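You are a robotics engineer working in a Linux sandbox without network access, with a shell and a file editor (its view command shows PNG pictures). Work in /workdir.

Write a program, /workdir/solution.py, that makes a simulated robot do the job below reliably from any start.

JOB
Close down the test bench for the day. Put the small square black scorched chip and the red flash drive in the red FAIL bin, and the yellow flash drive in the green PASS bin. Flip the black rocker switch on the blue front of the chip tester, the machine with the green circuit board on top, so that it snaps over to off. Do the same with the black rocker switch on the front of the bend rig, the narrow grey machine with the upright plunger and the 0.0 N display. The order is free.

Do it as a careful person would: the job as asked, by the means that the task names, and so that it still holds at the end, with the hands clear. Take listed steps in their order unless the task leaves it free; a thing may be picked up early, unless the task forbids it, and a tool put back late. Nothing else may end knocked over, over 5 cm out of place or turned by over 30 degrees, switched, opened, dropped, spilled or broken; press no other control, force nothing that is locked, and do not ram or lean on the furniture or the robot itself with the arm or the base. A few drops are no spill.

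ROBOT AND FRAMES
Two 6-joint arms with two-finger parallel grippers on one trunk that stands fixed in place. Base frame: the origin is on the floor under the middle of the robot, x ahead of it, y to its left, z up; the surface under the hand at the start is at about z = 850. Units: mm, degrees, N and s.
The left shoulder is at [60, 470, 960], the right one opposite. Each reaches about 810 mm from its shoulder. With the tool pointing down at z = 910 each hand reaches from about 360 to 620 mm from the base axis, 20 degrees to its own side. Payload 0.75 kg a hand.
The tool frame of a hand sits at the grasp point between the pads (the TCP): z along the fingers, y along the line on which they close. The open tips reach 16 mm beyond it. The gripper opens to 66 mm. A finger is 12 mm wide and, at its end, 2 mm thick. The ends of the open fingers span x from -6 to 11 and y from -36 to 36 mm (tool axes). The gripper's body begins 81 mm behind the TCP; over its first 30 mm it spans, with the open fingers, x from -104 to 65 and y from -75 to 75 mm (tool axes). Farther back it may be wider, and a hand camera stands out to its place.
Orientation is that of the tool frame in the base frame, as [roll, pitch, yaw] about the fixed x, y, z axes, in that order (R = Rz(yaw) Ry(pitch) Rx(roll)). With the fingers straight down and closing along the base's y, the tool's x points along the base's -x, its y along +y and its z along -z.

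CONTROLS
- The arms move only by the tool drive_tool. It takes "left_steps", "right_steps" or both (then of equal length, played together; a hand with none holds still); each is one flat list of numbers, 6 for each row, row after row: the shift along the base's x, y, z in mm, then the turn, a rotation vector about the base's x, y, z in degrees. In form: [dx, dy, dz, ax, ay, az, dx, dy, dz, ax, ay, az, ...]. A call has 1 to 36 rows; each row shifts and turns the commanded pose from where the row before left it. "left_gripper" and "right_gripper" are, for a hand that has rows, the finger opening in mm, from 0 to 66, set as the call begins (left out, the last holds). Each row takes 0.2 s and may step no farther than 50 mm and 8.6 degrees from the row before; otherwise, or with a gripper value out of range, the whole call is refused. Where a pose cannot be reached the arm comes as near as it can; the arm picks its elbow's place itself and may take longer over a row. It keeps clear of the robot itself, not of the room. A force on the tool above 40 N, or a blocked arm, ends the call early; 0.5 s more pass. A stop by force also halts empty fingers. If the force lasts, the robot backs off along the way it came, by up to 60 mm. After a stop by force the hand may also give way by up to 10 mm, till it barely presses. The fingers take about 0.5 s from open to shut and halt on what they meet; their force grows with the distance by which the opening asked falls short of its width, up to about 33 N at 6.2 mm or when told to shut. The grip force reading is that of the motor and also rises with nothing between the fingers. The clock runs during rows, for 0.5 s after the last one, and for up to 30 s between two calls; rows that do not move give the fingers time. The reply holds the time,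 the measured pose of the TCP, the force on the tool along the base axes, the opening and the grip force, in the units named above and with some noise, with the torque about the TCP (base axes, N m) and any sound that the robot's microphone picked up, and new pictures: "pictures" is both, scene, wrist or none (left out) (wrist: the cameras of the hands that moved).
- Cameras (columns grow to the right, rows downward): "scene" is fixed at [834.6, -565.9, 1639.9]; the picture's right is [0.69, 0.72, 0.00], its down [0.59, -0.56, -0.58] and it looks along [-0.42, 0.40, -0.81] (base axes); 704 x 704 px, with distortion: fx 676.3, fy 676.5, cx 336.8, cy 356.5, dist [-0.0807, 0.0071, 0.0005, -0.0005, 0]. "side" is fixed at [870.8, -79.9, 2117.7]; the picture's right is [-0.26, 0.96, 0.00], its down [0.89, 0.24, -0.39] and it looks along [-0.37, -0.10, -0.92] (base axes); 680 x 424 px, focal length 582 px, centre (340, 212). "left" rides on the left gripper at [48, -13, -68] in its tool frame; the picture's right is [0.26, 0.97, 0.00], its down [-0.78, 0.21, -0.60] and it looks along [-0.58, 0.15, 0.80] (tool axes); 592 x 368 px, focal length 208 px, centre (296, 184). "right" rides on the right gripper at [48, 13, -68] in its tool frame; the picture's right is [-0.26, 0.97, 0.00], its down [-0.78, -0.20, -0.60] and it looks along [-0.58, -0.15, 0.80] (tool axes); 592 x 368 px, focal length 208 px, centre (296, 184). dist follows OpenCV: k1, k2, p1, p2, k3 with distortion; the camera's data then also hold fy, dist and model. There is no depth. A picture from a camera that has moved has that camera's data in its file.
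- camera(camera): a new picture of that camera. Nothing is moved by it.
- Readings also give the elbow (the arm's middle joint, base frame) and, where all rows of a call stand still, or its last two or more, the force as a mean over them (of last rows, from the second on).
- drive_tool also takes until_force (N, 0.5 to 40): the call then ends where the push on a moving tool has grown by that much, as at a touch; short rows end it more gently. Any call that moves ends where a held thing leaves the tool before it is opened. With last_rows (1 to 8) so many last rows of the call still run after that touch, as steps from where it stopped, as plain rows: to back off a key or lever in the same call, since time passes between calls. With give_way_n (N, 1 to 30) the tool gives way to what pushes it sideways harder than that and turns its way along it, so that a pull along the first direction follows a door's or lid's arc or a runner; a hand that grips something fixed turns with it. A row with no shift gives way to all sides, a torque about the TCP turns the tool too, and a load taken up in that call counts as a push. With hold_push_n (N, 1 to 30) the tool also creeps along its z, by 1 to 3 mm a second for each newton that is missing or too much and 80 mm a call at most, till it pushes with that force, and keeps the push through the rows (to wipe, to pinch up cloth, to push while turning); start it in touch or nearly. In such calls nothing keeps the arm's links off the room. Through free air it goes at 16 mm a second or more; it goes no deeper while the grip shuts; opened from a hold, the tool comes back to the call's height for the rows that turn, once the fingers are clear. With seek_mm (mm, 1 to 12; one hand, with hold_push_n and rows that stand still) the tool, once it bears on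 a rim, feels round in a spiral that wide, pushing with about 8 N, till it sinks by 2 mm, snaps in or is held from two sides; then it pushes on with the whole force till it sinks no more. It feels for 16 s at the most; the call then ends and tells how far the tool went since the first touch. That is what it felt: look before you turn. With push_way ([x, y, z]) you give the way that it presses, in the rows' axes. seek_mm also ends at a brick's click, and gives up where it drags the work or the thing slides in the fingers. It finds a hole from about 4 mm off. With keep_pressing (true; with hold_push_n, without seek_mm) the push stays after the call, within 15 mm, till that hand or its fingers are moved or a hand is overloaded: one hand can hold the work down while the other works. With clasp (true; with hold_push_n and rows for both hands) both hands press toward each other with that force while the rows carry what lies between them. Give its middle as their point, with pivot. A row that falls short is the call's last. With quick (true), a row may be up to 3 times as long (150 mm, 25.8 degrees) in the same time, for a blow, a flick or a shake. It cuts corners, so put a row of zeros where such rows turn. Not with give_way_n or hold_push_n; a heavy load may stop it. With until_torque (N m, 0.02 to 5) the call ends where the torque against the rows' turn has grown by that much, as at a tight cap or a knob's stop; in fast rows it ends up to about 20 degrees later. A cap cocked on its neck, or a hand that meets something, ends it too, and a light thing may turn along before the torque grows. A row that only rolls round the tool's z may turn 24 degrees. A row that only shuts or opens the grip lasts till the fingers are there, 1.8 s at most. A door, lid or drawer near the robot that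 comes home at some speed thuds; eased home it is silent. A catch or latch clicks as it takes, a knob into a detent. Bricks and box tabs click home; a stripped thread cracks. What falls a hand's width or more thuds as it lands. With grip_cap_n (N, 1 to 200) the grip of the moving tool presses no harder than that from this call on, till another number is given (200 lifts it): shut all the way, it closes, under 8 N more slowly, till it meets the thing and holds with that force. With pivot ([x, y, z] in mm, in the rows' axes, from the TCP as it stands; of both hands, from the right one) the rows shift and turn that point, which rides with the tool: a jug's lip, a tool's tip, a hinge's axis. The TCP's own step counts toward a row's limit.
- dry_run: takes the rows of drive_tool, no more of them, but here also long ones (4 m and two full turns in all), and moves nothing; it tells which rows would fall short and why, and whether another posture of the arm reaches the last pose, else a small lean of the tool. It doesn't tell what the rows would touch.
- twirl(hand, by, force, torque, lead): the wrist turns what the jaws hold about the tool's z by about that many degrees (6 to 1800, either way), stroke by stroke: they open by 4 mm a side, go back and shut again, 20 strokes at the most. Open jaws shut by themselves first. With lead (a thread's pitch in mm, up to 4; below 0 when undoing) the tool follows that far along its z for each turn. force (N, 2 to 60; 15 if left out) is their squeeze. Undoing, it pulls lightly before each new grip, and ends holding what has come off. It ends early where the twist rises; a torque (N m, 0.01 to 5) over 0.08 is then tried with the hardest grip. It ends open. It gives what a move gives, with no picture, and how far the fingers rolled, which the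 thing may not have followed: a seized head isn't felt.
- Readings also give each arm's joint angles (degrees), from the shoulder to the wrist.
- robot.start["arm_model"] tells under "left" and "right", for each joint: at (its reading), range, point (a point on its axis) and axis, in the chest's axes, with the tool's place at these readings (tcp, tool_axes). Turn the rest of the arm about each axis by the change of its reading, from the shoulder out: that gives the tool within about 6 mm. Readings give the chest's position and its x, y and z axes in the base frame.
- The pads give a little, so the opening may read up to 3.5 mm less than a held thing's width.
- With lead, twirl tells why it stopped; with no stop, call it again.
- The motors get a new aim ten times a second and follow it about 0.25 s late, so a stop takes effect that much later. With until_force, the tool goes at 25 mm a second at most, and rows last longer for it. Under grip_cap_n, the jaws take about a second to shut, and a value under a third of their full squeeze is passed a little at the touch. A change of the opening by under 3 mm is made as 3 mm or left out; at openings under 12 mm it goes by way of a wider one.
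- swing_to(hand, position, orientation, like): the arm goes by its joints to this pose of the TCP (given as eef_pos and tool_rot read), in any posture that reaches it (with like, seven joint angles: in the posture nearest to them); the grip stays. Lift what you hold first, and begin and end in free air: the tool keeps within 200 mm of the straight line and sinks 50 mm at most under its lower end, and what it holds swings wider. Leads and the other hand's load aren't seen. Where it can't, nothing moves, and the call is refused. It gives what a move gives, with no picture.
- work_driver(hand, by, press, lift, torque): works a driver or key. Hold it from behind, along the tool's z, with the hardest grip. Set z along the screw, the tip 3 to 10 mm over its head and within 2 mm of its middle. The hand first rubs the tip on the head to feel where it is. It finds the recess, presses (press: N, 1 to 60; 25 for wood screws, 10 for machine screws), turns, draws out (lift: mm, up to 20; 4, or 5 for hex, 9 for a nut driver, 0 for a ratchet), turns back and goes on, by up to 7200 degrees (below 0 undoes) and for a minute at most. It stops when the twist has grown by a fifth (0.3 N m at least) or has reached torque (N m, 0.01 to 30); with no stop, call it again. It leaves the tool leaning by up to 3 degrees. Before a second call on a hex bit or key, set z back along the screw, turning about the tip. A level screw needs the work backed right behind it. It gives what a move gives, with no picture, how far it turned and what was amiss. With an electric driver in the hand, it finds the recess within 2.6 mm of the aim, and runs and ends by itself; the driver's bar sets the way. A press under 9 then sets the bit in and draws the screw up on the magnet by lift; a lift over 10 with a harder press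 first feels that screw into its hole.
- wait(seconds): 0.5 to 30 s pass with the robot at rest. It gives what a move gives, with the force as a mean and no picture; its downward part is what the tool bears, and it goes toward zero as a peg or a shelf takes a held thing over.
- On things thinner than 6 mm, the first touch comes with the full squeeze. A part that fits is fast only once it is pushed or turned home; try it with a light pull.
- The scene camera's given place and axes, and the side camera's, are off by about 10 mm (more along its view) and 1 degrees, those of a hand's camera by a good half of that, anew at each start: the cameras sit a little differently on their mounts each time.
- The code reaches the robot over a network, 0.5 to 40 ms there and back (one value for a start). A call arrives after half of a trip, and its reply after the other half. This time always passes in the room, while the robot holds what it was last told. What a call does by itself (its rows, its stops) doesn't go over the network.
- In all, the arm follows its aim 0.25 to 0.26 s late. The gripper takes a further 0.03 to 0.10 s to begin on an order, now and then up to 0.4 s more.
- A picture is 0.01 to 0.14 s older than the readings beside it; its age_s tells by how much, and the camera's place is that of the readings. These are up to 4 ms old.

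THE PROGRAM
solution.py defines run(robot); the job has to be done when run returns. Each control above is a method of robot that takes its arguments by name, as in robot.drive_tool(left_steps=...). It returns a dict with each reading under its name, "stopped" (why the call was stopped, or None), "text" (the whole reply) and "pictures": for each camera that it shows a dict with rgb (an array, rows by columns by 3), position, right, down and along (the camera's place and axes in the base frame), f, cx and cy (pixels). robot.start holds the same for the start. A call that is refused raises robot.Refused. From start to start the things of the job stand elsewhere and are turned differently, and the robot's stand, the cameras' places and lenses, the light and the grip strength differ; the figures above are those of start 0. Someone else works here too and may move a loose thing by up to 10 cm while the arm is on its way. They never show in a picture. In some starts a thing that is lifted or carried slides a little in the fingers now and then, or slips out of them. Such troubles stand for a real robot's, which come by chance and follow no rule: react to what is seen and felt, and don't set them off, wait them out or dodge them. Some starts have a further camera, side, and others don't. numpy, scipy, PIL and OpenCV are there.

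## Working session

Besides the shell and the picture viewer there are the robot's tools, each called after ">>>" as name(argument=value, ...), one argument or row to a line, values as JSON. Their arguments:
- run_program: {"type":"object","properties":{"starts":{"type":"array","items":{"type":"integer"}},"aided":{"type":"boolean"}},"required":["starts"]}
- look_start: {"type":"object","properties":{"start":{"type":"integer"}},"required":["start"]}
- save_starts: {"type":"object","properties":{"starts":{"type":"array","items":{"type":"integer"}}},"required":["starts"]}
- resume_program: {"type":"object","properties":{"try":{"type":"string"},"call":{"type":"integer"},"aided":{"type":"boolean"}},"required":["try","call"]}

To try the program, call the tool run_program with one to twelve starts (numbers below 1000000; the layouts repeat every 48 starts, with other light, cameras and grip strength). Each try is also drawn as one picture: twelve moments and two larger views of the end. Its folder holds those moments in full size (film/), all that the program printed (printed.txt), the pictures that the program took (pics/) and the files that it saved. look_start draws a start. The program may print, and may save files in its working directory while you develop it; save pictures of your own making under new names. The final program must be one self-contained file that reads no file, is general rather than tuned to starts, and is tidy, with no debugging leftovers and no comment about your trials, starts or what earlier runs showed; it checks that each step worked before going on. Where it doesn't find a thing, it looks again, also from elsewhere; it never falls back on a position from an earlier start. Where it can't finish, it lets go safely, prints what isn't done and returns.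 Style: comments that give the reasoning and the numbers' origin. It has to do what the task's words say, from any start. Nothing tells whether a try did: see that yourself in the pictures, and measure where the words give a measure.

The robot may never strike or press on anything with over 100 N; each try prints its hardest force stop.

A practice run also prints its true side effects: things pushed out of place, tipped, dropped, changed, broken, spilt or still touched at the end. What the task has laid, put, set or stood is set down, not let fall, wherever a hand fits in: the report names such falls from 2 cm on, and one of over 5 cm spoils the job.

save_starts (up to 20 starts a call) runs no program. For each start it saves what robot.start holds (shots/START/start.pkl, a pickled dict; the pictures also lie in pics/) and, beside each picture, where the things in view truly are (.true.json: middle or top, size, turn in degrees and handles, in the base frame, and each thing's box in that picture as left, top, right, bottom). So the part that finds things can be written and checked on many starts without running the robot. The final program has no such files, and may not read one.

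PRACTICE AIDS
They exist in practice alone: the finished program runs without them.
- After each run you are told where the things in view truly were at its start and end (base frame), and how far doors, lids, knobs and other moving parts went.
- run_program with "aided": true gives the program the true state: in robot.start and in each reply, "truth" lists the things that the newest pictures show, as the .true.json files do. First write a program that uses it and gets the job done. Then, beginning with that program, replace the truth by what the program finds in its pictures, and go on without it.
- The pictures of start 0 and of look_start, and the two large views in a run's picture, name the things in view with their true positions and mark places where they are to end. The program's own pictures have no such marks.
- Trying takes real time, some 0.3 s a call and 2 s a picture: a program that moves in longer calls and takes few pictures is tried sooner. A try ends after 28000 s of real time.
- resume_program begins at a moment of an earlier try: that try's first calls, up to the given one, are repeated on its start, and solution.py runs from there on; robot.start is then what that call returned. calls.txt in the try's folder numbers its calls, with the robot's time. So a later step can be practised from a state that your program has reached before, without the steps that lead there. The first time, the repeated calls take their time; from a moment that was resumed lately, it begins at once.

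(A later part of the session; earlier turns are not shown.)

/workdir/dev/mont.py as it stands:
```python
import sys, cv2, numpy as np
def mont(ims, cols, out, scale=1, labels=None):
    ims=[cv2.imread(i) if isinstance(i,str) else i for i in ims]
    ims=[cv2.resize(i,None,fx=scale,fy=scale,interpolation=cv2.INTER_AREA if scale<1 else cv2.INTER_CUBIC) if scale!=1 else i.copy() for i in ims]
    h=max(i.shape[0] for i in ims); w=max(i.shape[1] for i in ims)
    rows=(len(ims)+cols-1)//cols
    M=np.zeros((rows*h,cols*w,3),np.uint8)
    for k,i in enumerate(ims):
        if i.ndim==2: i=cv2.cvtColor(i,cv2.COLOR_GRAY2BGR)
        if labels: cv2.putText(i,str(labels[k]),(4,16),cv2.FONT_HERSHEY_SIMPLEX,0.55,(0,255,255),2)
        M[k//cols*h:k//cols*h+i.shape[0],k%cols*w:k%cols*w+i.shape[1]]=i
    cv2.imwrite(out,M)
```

View /workdir/v/scenes0.png

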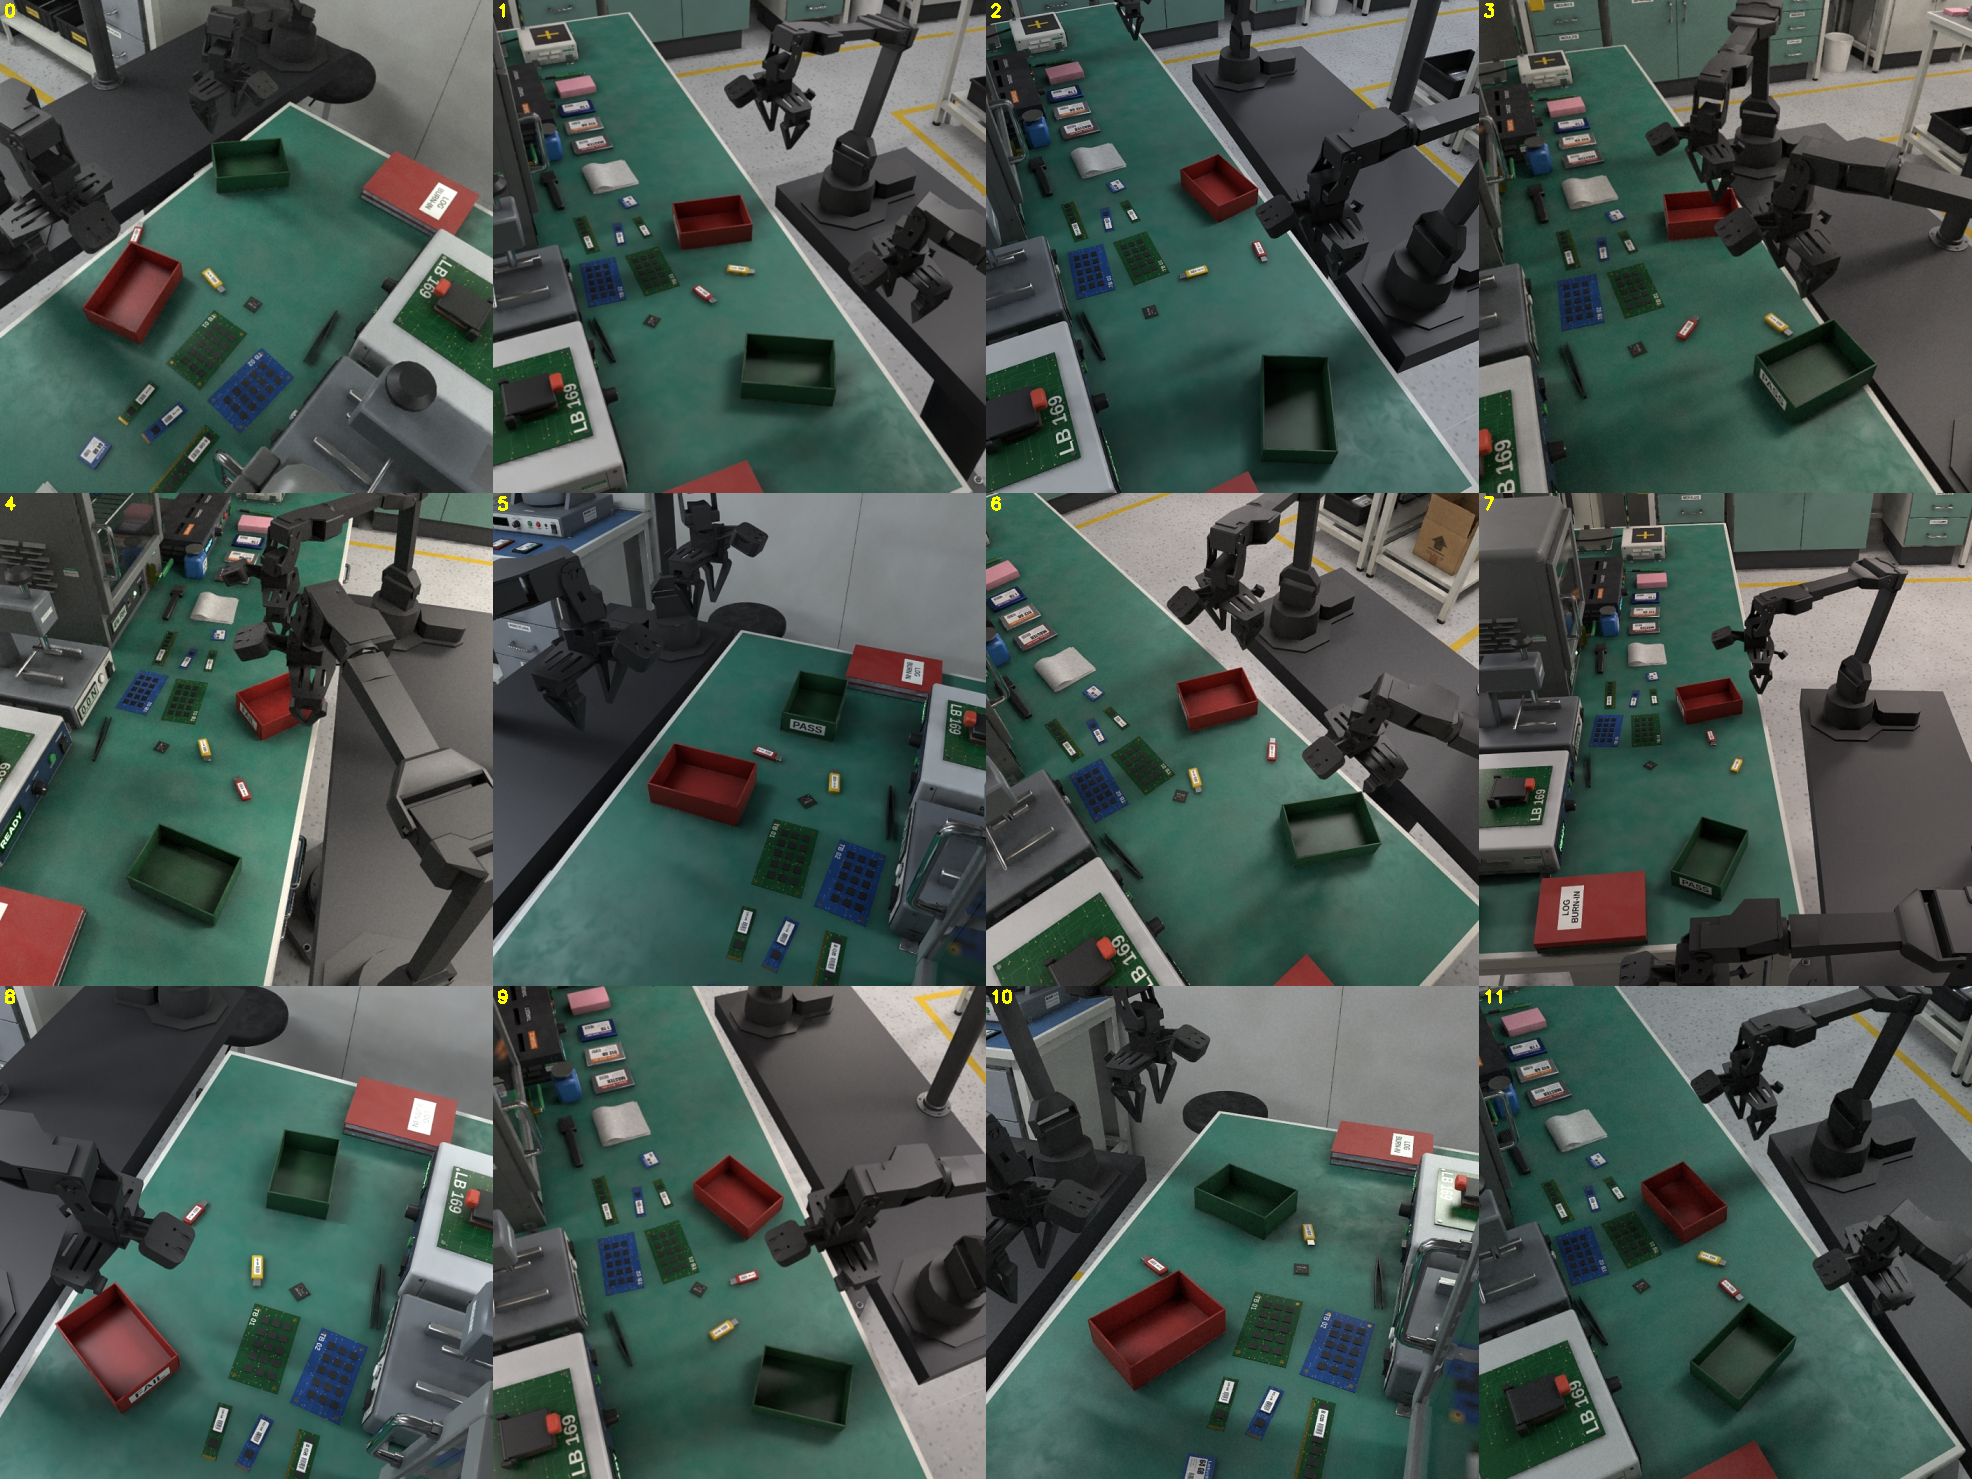

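```bash
cd /workdir/dev; python3 -c "
from mont import *
import os
mont([f'../shots/{i}/pics/000_scene.png' for i in range(24,40)],4,f'../v/scenes24.png',0.7,list(range(24,40)))
mont([f'../shots/{i}/pics/000_{c}.png' for i in range(1,10) for c in ('right','left')],3,f'../v/wr.png',1,[f'{i}{c}' for i in range(1,10) for c in 'rl'])
print([i for i in range(40) if os.path.exists(f'../shots/{i}/pics/000_side.png')])
"
python3 - <<'E'
import json,pickle,glob
import numpy as np
for s in range(40):
    d=pickle.load(open(f'../shots/{s}/start.pkl','rb'))
    P=d['pictures']
    print(s,d['left_eef_pos'],d['right_eef_pos'],d['chest position'],d['arm_model']['left']['point'][1],{c:(p['rgb'].shape[:2],p['f'],p.get('model')) for c,p in P.items()},P['scene']['position'])
E
```

```text
[0, 1, 2, 3, 4, 5, 6, 7, 8, 9, 10, 11, 12, 13, 14, 15, 16, 17, 18, 19, 20, 21, 22, 23, 24, 25, 26, 27, 28, 29, 30, 31, 32, 33, 34, 35, 36, 37, 38, 39]
0 [288.5, -29.7, 1008.7] [386.0, -437.8, 1080.3] [-0.1, 0.0, 960.0] [60.0, 470.0, 0.0] {'scene': ((704, 704), 676.3, 'radial'), 'right': ((368, 592), 208.4, None), 'left': ((368, 592), 208.4, None), 'side': ((424, 680), 582.5, None)} [ 834.6 -565.9 1639.9]
1 [289.0, -25.4, 1007.8] [300.9, -411.8, 1122.3] [-0.0, -0.2, 960.1] [60.0, 470.0, 0.0] {'scene': ((704, 704), 896.4, 'radial'), 'right': ((368, 592), 208.4, None), 'left': ((368, 592), 208.4, None), 'side': ((424, 680), 457.0, None)} [ 872.4  469.7 1761.2]
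2 [318.7, 481.0, 1035.6] [395.8, -470.9, 1036.2] [0.1, 0.1, 960.0] [60.0, 470.0, 0.0] {'scene': ((704, 704), 705.5, 'radial'), 'right': ((368, 592), 208.4, None), 'left': ((368, 592), 208.4, None), 'side': ((424, 680), 582.5, None)} [ 663.8  926.  1634.5]
3 [315.6, 160.5, 1037.8] [324.9, -141.9, 1011.0] [0.1, 0.2, 959.9] [60.0, 470.0, 0.0] {'scene': ((704, 704), 704.3, 'radial'), 'right': ((368, 592), 208.4, None), 'left': ((368, 592), 208.4, None), 'side': ((424, 680), 582.5, None)} [ 610.4  586.6 1524.2]
4 [262.5, 123.8, 1089.0] [330.2, -128.0, 1035.8] [-0.1, 0.1, 960.0] [60.0, 470.0, 0.0] {'scene': ((704, 704), 677.1, 'radial'), 'right': ((368, 592), 208.4, None), 'left': ((368, 592), 208.4, None), 'side': ((424, 680), 422.9, None)} [ 254.6  649.9 1647.2]
5 [293.2, 199.1, 1111.3] [268.9, -109.2, 1079.2] [-0.0, 0.1, 960.1] [60.0, 470.0, 0.0] {'scene': ((704, 704), 680.0, 'radial'), 'right': ((368, 592), 208.4, None), 'left': ((368, 592), 208.4, None), 'side': ((424, 680), 464.9, None)} [ 648.1 -515.2 1486.1]
6 [353.4, 25.3, 1008.9] [382.3, -296.6, 1089.0] [-0.0, 0.0, 960.0] [60.0, 470.0, 0.0] {'scene': ((704, 704), 651.3, 'radial'), 'right': ((368, 592), 208.4, None), 'left': ((368, 592), 208.4, None), 'side': ((424, 680), 469.4, None)} [ 767.1  240.3 1673. ]
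7 [395.2, 470.8, 1041.2] [315.3, -345.1, 1045.2] [0.0, -0.0, 960.0] [60.0, 470.0, 0.0] {'scene': ((704, 704), 896.4, 'radial'), 'right': ((368, 592), 208.4, None), 'left': ((368, 592), 208.4, None), 'side': ((424, 680), 485.2, None)} [ 380.3  891.8 1920.7]
8 [394.8, 470.5, 1035.9] [357.9, -382.2, 1037.0] [0.0, -0.1, 960.0] [60.0, 470.0, 0.0] {'scene': ((704, 704), 758.4, 'radial'), 'right': ((368, 592), 208.4, None), 'left': ((368, 592), 208.4, None), 'side': ((424, 680), 582.5, None)} [ 641.6 -668.5 1648.1]
9 [354.8, 429.2, 1087.4] [395.7, -470.6, 1035.9] [0.1, -0.1, 960.1] [60.0, 470.0, 0.0] {'scene': ((704, 704), 744.8, 'radial'), 'right': ((368, 592), 208.4, None), 'left': ((368, 592), 208.4, None), 'side': ((424, 680), 582.5, None)} [ 632.   699.3 1786.2]
10 [296.0, 399.7, 1067.3] [288.0, 29.4, 1007.9] [-0.1, 0.0, 960.1] [60.0, 470.0, 0.0] {'scene': ((704, 704), 767.6, 'radial'), 'right': ((368, 592), 208.4, None), 'left': ((368, 592), 208.4, None), 'side': ((424, 680), 448.5, None)} [ 663.6 -363.8 1462.3]
11 [289.3, -22.3, 1008.1] [320.8, -442.8, 1045.4] [-0.1, 0.0, 960.0] [60.0, 470.0, 0.0] {'scene': ((704, 704), 896.4, 'radial'), 'right': ((368, 592), 208.4, None), 'left': ((368, 592), 208.4, None), 'side': ((424, 680), 466.0, None)} [ 740.2  405.  1875.4]
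12 [289.4, -8.3, 1008.3] [370.9, -421.6, 1098.1] [0.1, 0.1, 960.0] [60.0, 470.0, 0.0] {'scene': ((704, 704), 634.7, 'radial'), 'right': ((368, 592), 208.4, None), 'left': ((368, 592), 208.4, None), 'side': ((424, 680), 440.1, None)} [ 820.5   96.9 1675.3]
13 [384.5, 414.6, 1106.3] [395.8, -469.9, 1036.6] [0.0, 0.0, 959.9] [60.0, 470.0, 0.0] {'scene': ((704, 704), 877.8, 'radial'), 'right': ((368, 592), 208.4, None), 'left': ((368, 592), 208.4, None), 'side': ((424, 680), 456.7, None)} [ 519.4 -576.8 1782.4]
14 [311.3, 486.5, 1060.1] [289.9, 2.7, 1008.8] [0.2, 0.1, 959.9] [60.0, 470.0, 0.0] {'scene': ((704, 704), 669.4, 'radial'), 'right': ((368, 592), 208.4, None), 'left': ((368, 592), 208.4, None), 'side': ((424, 680), 397.1, None)} [ 648.7 -171.  1682.2]
15 [395.2, 470.7, 1035.7] [277.9, -348.2, 1148.3] [-0.1, -0.1, 960.0] [60.0, 470.0, 0.0] {'scene': ((704, 704), 692.1, 'radial'), 'right': ((368, 592), 208.4, None), 'left': ((368, 592), 208.4, None), 'side': ((424, 680), 582.5, None)} [ 613.2 -722.4 1640.3]
16 [289.0, -25.0, 1007.2] [378.7, -378.5, 1056.8] [0.1, 0.0, 960.1] [60.0, 470.0, 0.0] {'scene': ((704, 704), 896.4, 'radial'), 'right': ((368, 592), 208.4, None), 'left': ((368, 592), 208.4, None), 'side': ((424, 680), 582.5, None)} [ 592.5  591.2 1871.3]
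17 [288.6, -28.4, 1008.0] [381.5, -389.2, 1131.1] [0.0, 0.0, 960.0] [60.0, 470.0, 0.0] {'scene': ((704, 704), 593.4, 'radial'), 'right': ((368, 592), 208.4, None), 'left': ((368, 592), 208.4, None), 'side': ((424, 680), 582.5, None)} [ 751.4  382.1 1455.2]
18 [289.3, -9.1, 1008.4] [336.4, -395.0, 1048.6] [0.0, 0.0, 960.1] [60.0, 470.0, 0.0] {'scene': ((704, 704), 606.1, 'radial'), 'right': ((368, 592), 208.4, None), 'left': ((368, 592), 208.4, None), 'side': ((424, 680), 528.8, None)} [  221.  -1008.7  1427.5]
19 [289.7, 13.4, 1044.0] [377.6, -382.0, 1035.9] [-0.0, 0.0, 959.8] [60.0, 470.0, 0.0] {'scene': ((704, 704), 710.0, 'radial'), 'right': ((368, 592), 208.4, None), 'left': ((368, 592), 208.4, None), 'side': ((424, 680), 470.1, None)} [ 824.3 -641.  1603.4]
20 [372.5, 417.7, 1124.6] [289.6, 12.6, 1008.3] [-0.0, 0.2, 959.9] [60.0, 470.0, 0.0] {'scene': ((704, 704), 763.1, 'radial'), 'right': ((368, 592), 208.4, None), 'left': ((368, 592), 208.4, None), 'side': ((424, 680), 365.6, None)} [ 675.8 1038.6 1652.6]
21 [395.1, 469.6, 1035.4] [414.7, -436.7, 1084.2] [-0.0, -0.2, 960.0] [60.0, 470.0, 0.0] {'scene': ((704, 704), 640.5, 'radial'), 'right': ((368, 592), 208.4, None), 'left': ((368, 592), 208.4, None), 'side': ((424, 680), 516.4, None)} [ 812.3  648.1 1551.1]
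22 [264.0, 120.9, 1097.9] [281.4, -70.7, 1049.1] [0.1, -0.1, 960.0] [60.0, 470.0, 0.0] {'scene': ((704, 704), 641.4, 'radial'), 'right': ((368, 592), 208.4, None), 'left': ((368, 592), 208.4, None), 'side': ((424, 680), 582.5, None)} [ 792.6  456.4 1579.8]
23 [289.3, -17.4, 1008.1] [343.4, -487.4, 1035.8] [0.1, 0.1, 960.3] [60.0, 470.0, 0.0] {'scene': ((704, 704), 572.4, 'radial'), 'right': ((368, 592), 208.4, None), 'left': ((368, 592), 208.4, None), 'side': ((424, 680), 389.2, None)} [ 906.9   53.4 1565.7]
24 [290.2, 3.9, 1009.5] [360.4, -302.1, 1089.9] [-0.1, 0.1, 960.0] [60.0, 470.0, 0.0] {'scene': ((704, 704), 690.5, 'radial'), 'right': ((368, 592), 208.4, None), 'left': ((368, 592), 208.4, None), 'side': ((424, 680), 513.3, None)} [ 841.3  438.5 1409.1]
25 [399.5, 435.2, 1033.3] [288.6, 27.4, 1007.9] [-0.1, 0.2, 959.9] [60.0, 470.0, 0.0] {'scene': ((704, 704), 625.1, 'radial'), 'right': ((368, 592), 208.4, None), 'left': ((368, 592), 208.4, None), 'side': ((424, 680), 420.0, None)} [ 462.4 -304.9 1645.2]
26 [388.6, 427.2, 1060.2] [395.3, -469.9, 1036.0] [0.1, 0.1, 960.0] [60.0, 470.0, 0.0] {'scene': ((704, 704), 699.4, 'radial'), 'right': ((368, 592), 208.4, None), 'left': ((368, 592), 208.4, None), 'side': ((424, 680), 498.3, None)} [ 740.  -614.4 1641.5]
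27 [394.7, 469.7, 1036.0] [303.1, -428.1, 1033.7] [-0.1, -0.0, 960.2] [60.0, 470.0, 0.0] {'scene': ((704, 704), 640.3, 'radial'), 'right': ((368, 592), 208.4, None), 'left': ((368, 592), 208.4, None), 'side': ((424, 680), 531.1, None)} [ 796.1  633.1 1585.6]
28 [289.7, -21.6, 1008.0] [279.8, -396.4, 1108.8] [-0.0, -0.1, 960.0] [60.0, 470.0, 0.0] {'scene': ((704, 704), 636.5, 'radial'), 'right': ((368, 592), 208.4, None), 'left': ((368, 592), 208.4, None), 'side': ((424, 680), 419.1, None)} [ 511.5  256.8 1636.3]
29 [357.9, 465.1, 1108.3] [395.0, -471.2, 1035.7] [0.0, 0.1, 960.0] [60.0, 470.0, 0.0] {'scene': ((704, 704), 642.6, 'radial'), 'right': ((368, 592), 208.4, None), 'left': ((368, 592), 208.4, None), 'side': ((424, 680), 582.5, None)} [ 507.7  924.7 1572.6]
30 [282.0, 67.9, 1083.8] [293.4, -197.8, 1130.1] [-0.1, 0.0, 960.0] [60.0, 470.0, 0.0] {'scene': ((704, 704), 666.1, 'radial'), 'right': ((368, 592), 208.4, None), 'left': ((368, 592), 208.4, None), 'side': ((424, 680), 502.0, None)} [ 745.3 -446.5 1696.4]
31 [303.4, 183.5, 1081.4] [278.1, -82.4, 1072.6] [0.1, 0.0, 960.0] [60.0, 470.0, 0.0] {'scene': ((704, 704), 717.7, 'radial'), 'right': ((368, 592), 208.4, None), 'left': ((368, 592), 208.4, None), 'side': ((424, 680), 428.0, None)} [ 751.7  476.3 1717. ]
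32 [351.7, 42.5, 1008.7] [333.8, -353.7, 1032.6] [-0.0, -0.2, 959.8] [60.0, 470.0, 0.0] {'scene': ((704, 704), 647.7, 'radial'), 'right': ((368, 592), 208.4, None), 'left': ((368, 592), 208.4, None), 'side': ((424, 680), 553.5, None)} [ 786.1  453.3 1539.2]
33 [288.6, -25.3, 1008.3] [333.2, -333.2, 1123.6] [0.0, -0.1, 960.1] [60.0, 470.0, 0.0] {'scene': ((704, 704), 622.8, 'radial'), 'right': ((368, 592), 208.4, None), 'left': ((368, 592), 208.4, None), 'side': ((424, 680), 364.0, None)} [ 785.2  256.1 1635.1]
34 [394.8, 470.0, 1035.9] [327.0, -319.1, 1112.0] [-0.0, -0.1, 959.9] [60.0, 470.0, 0.0] {'scene': ((704, 704), 811.5, 'radial'), 'right': ((368, 592), 208.4, None), 'left': ((368, 592), 208.4, None), 'side': ((424, 680), 582.5, None)} [ 559.   673.6 1627.1]
35 [350.2, 431.0, 1121.8] [289.1, 18.2, 1008.7] [0.1, -0.0, 960.0] [60.0, 470.0, 0.0] {'scene': ((704, 704), 764.0, 'radial'), 'right': ((368, 592), 208.4, None), 'left': ((368, 592), 208.4, None), 'side': ((424, 680), 575.8, None)} [ 518.5 1027.3 1410.2]
36 [363.4, 392.9, 1068.1] [289.7, 8.9, 1008.2] [-0.0, -0.0, 960.1] [60.0, 470.0, 0.0] {'scene': ((704, 704), 824.2, 'radial'), 'right': ((368, 592), 208.4, None), 'left': ((368, 592), 208.4, None), 'side': ((424, 680), 422.4, None)} [ 609.2 -221.7 1667.9]
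37 [289.8, -3.7, 1007.8] [258.5, -396.1, 1073.2] [-0.1, -0.1, 959.9] [60.0, 470.0, 0.0] {'scene': ((704, 704), 896.4, 'radial'), 'right': ((368, 592), 208.4, None), 'left': ((368, 592), 208.4, None), 'side': ((424, 680), 446.8, None)} [ 818.8  646.7 1695.4]
38 [375.5, 183.4, 1009.8] [376.8, -180.5, 1010.2] [-0.2, -0.1, 960.0] [60.0, 470.0, 0.0] {'scene': ((704, 704), 779.1, 'radial'), 'right': ((368, 592), 208.4, None), 'left': ((368, 592), 208.4, None), 'side': ((424, 680), 391.5, None)} [ 608.5 -554.4 1606. ]
39 [301.6, 335.3, 1067.0] [289.6, 4.0, 1008.8] [0.2, -0.0, 960.0] [60.0, 470.0, 0.0] {'scene': ((704, 704), 896.4, 'radial'), 'right': ((368, 592), 208.4, None), 'left': ((368, 592), 208.4, None), 'side': ((424, 680), 402.1, None)} [ 215.7 1435.6 1714.1]
```

View /workdir/v/scenes12.png

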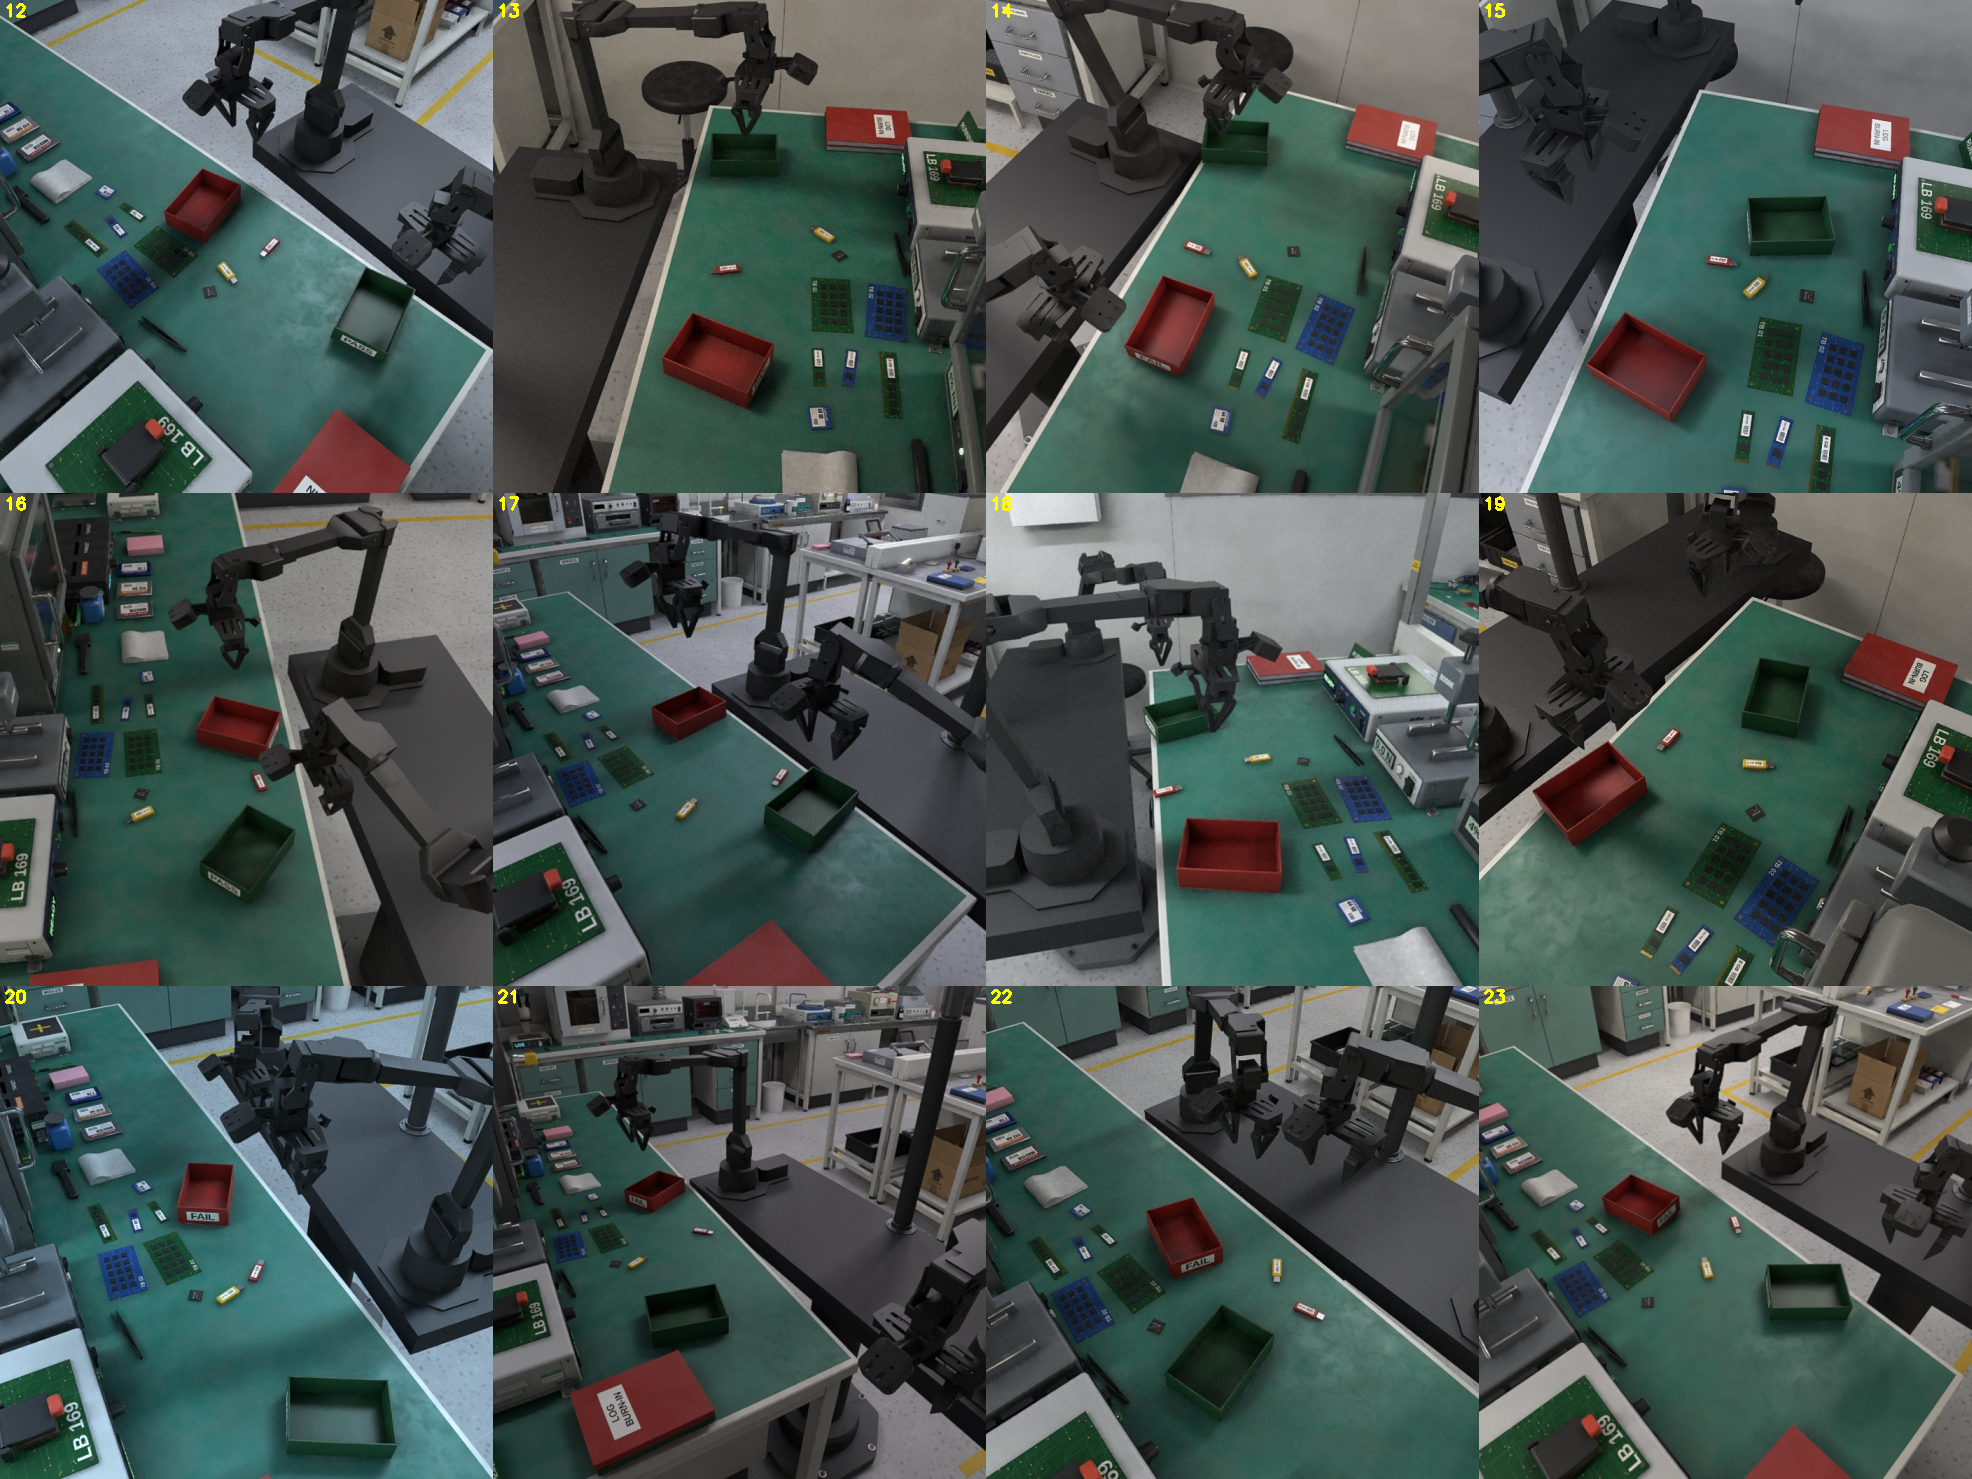

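View /workdir/v/wr.png

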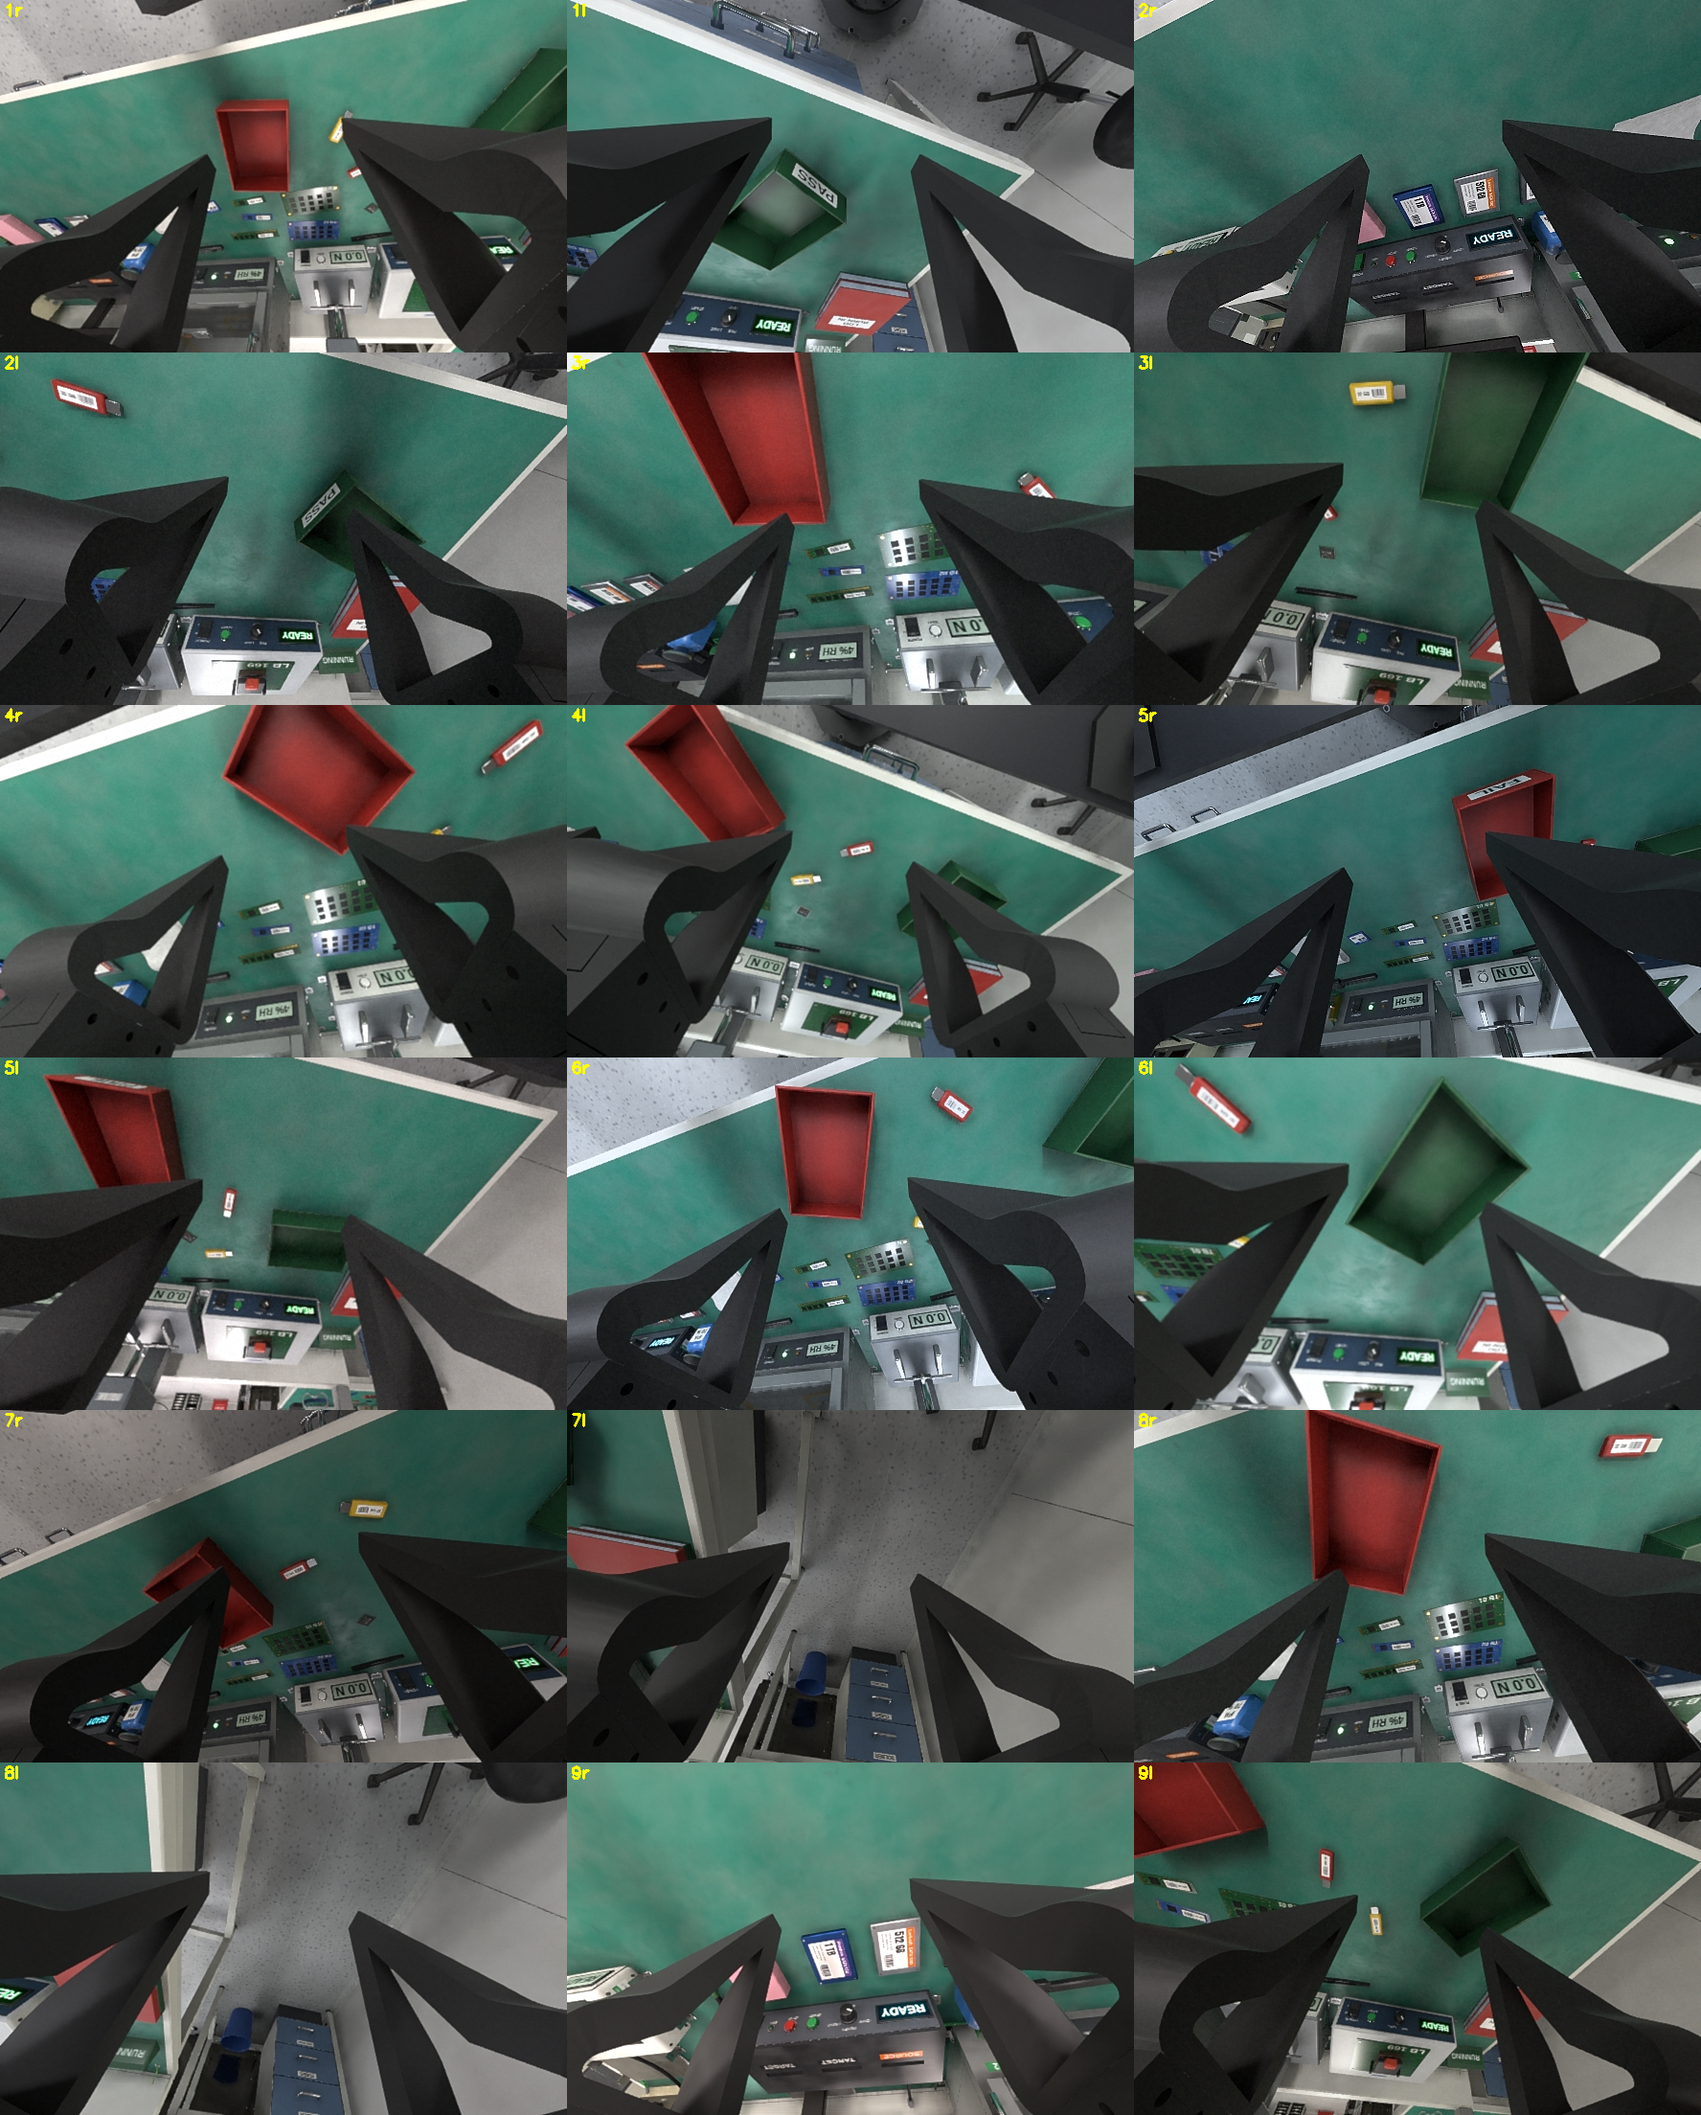

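```bash
cd /workdir/dev; python3 -c "
from mont import *
import os
mont([f'../shots/{i}/pics/000_side.png' for i in range(1,13)],3,f'../v/side.png',0.9,list(range(1,13)))
a=cv2.imread('../shots/18/pics/000_scene.png')[200:500,440:704]
b=cv2.imread('../shots/4/pics/000_scene.png')[200:500,0:264]
mont([a,b],2,'../v/z.png',3)
"
```

```text
(no output)
```

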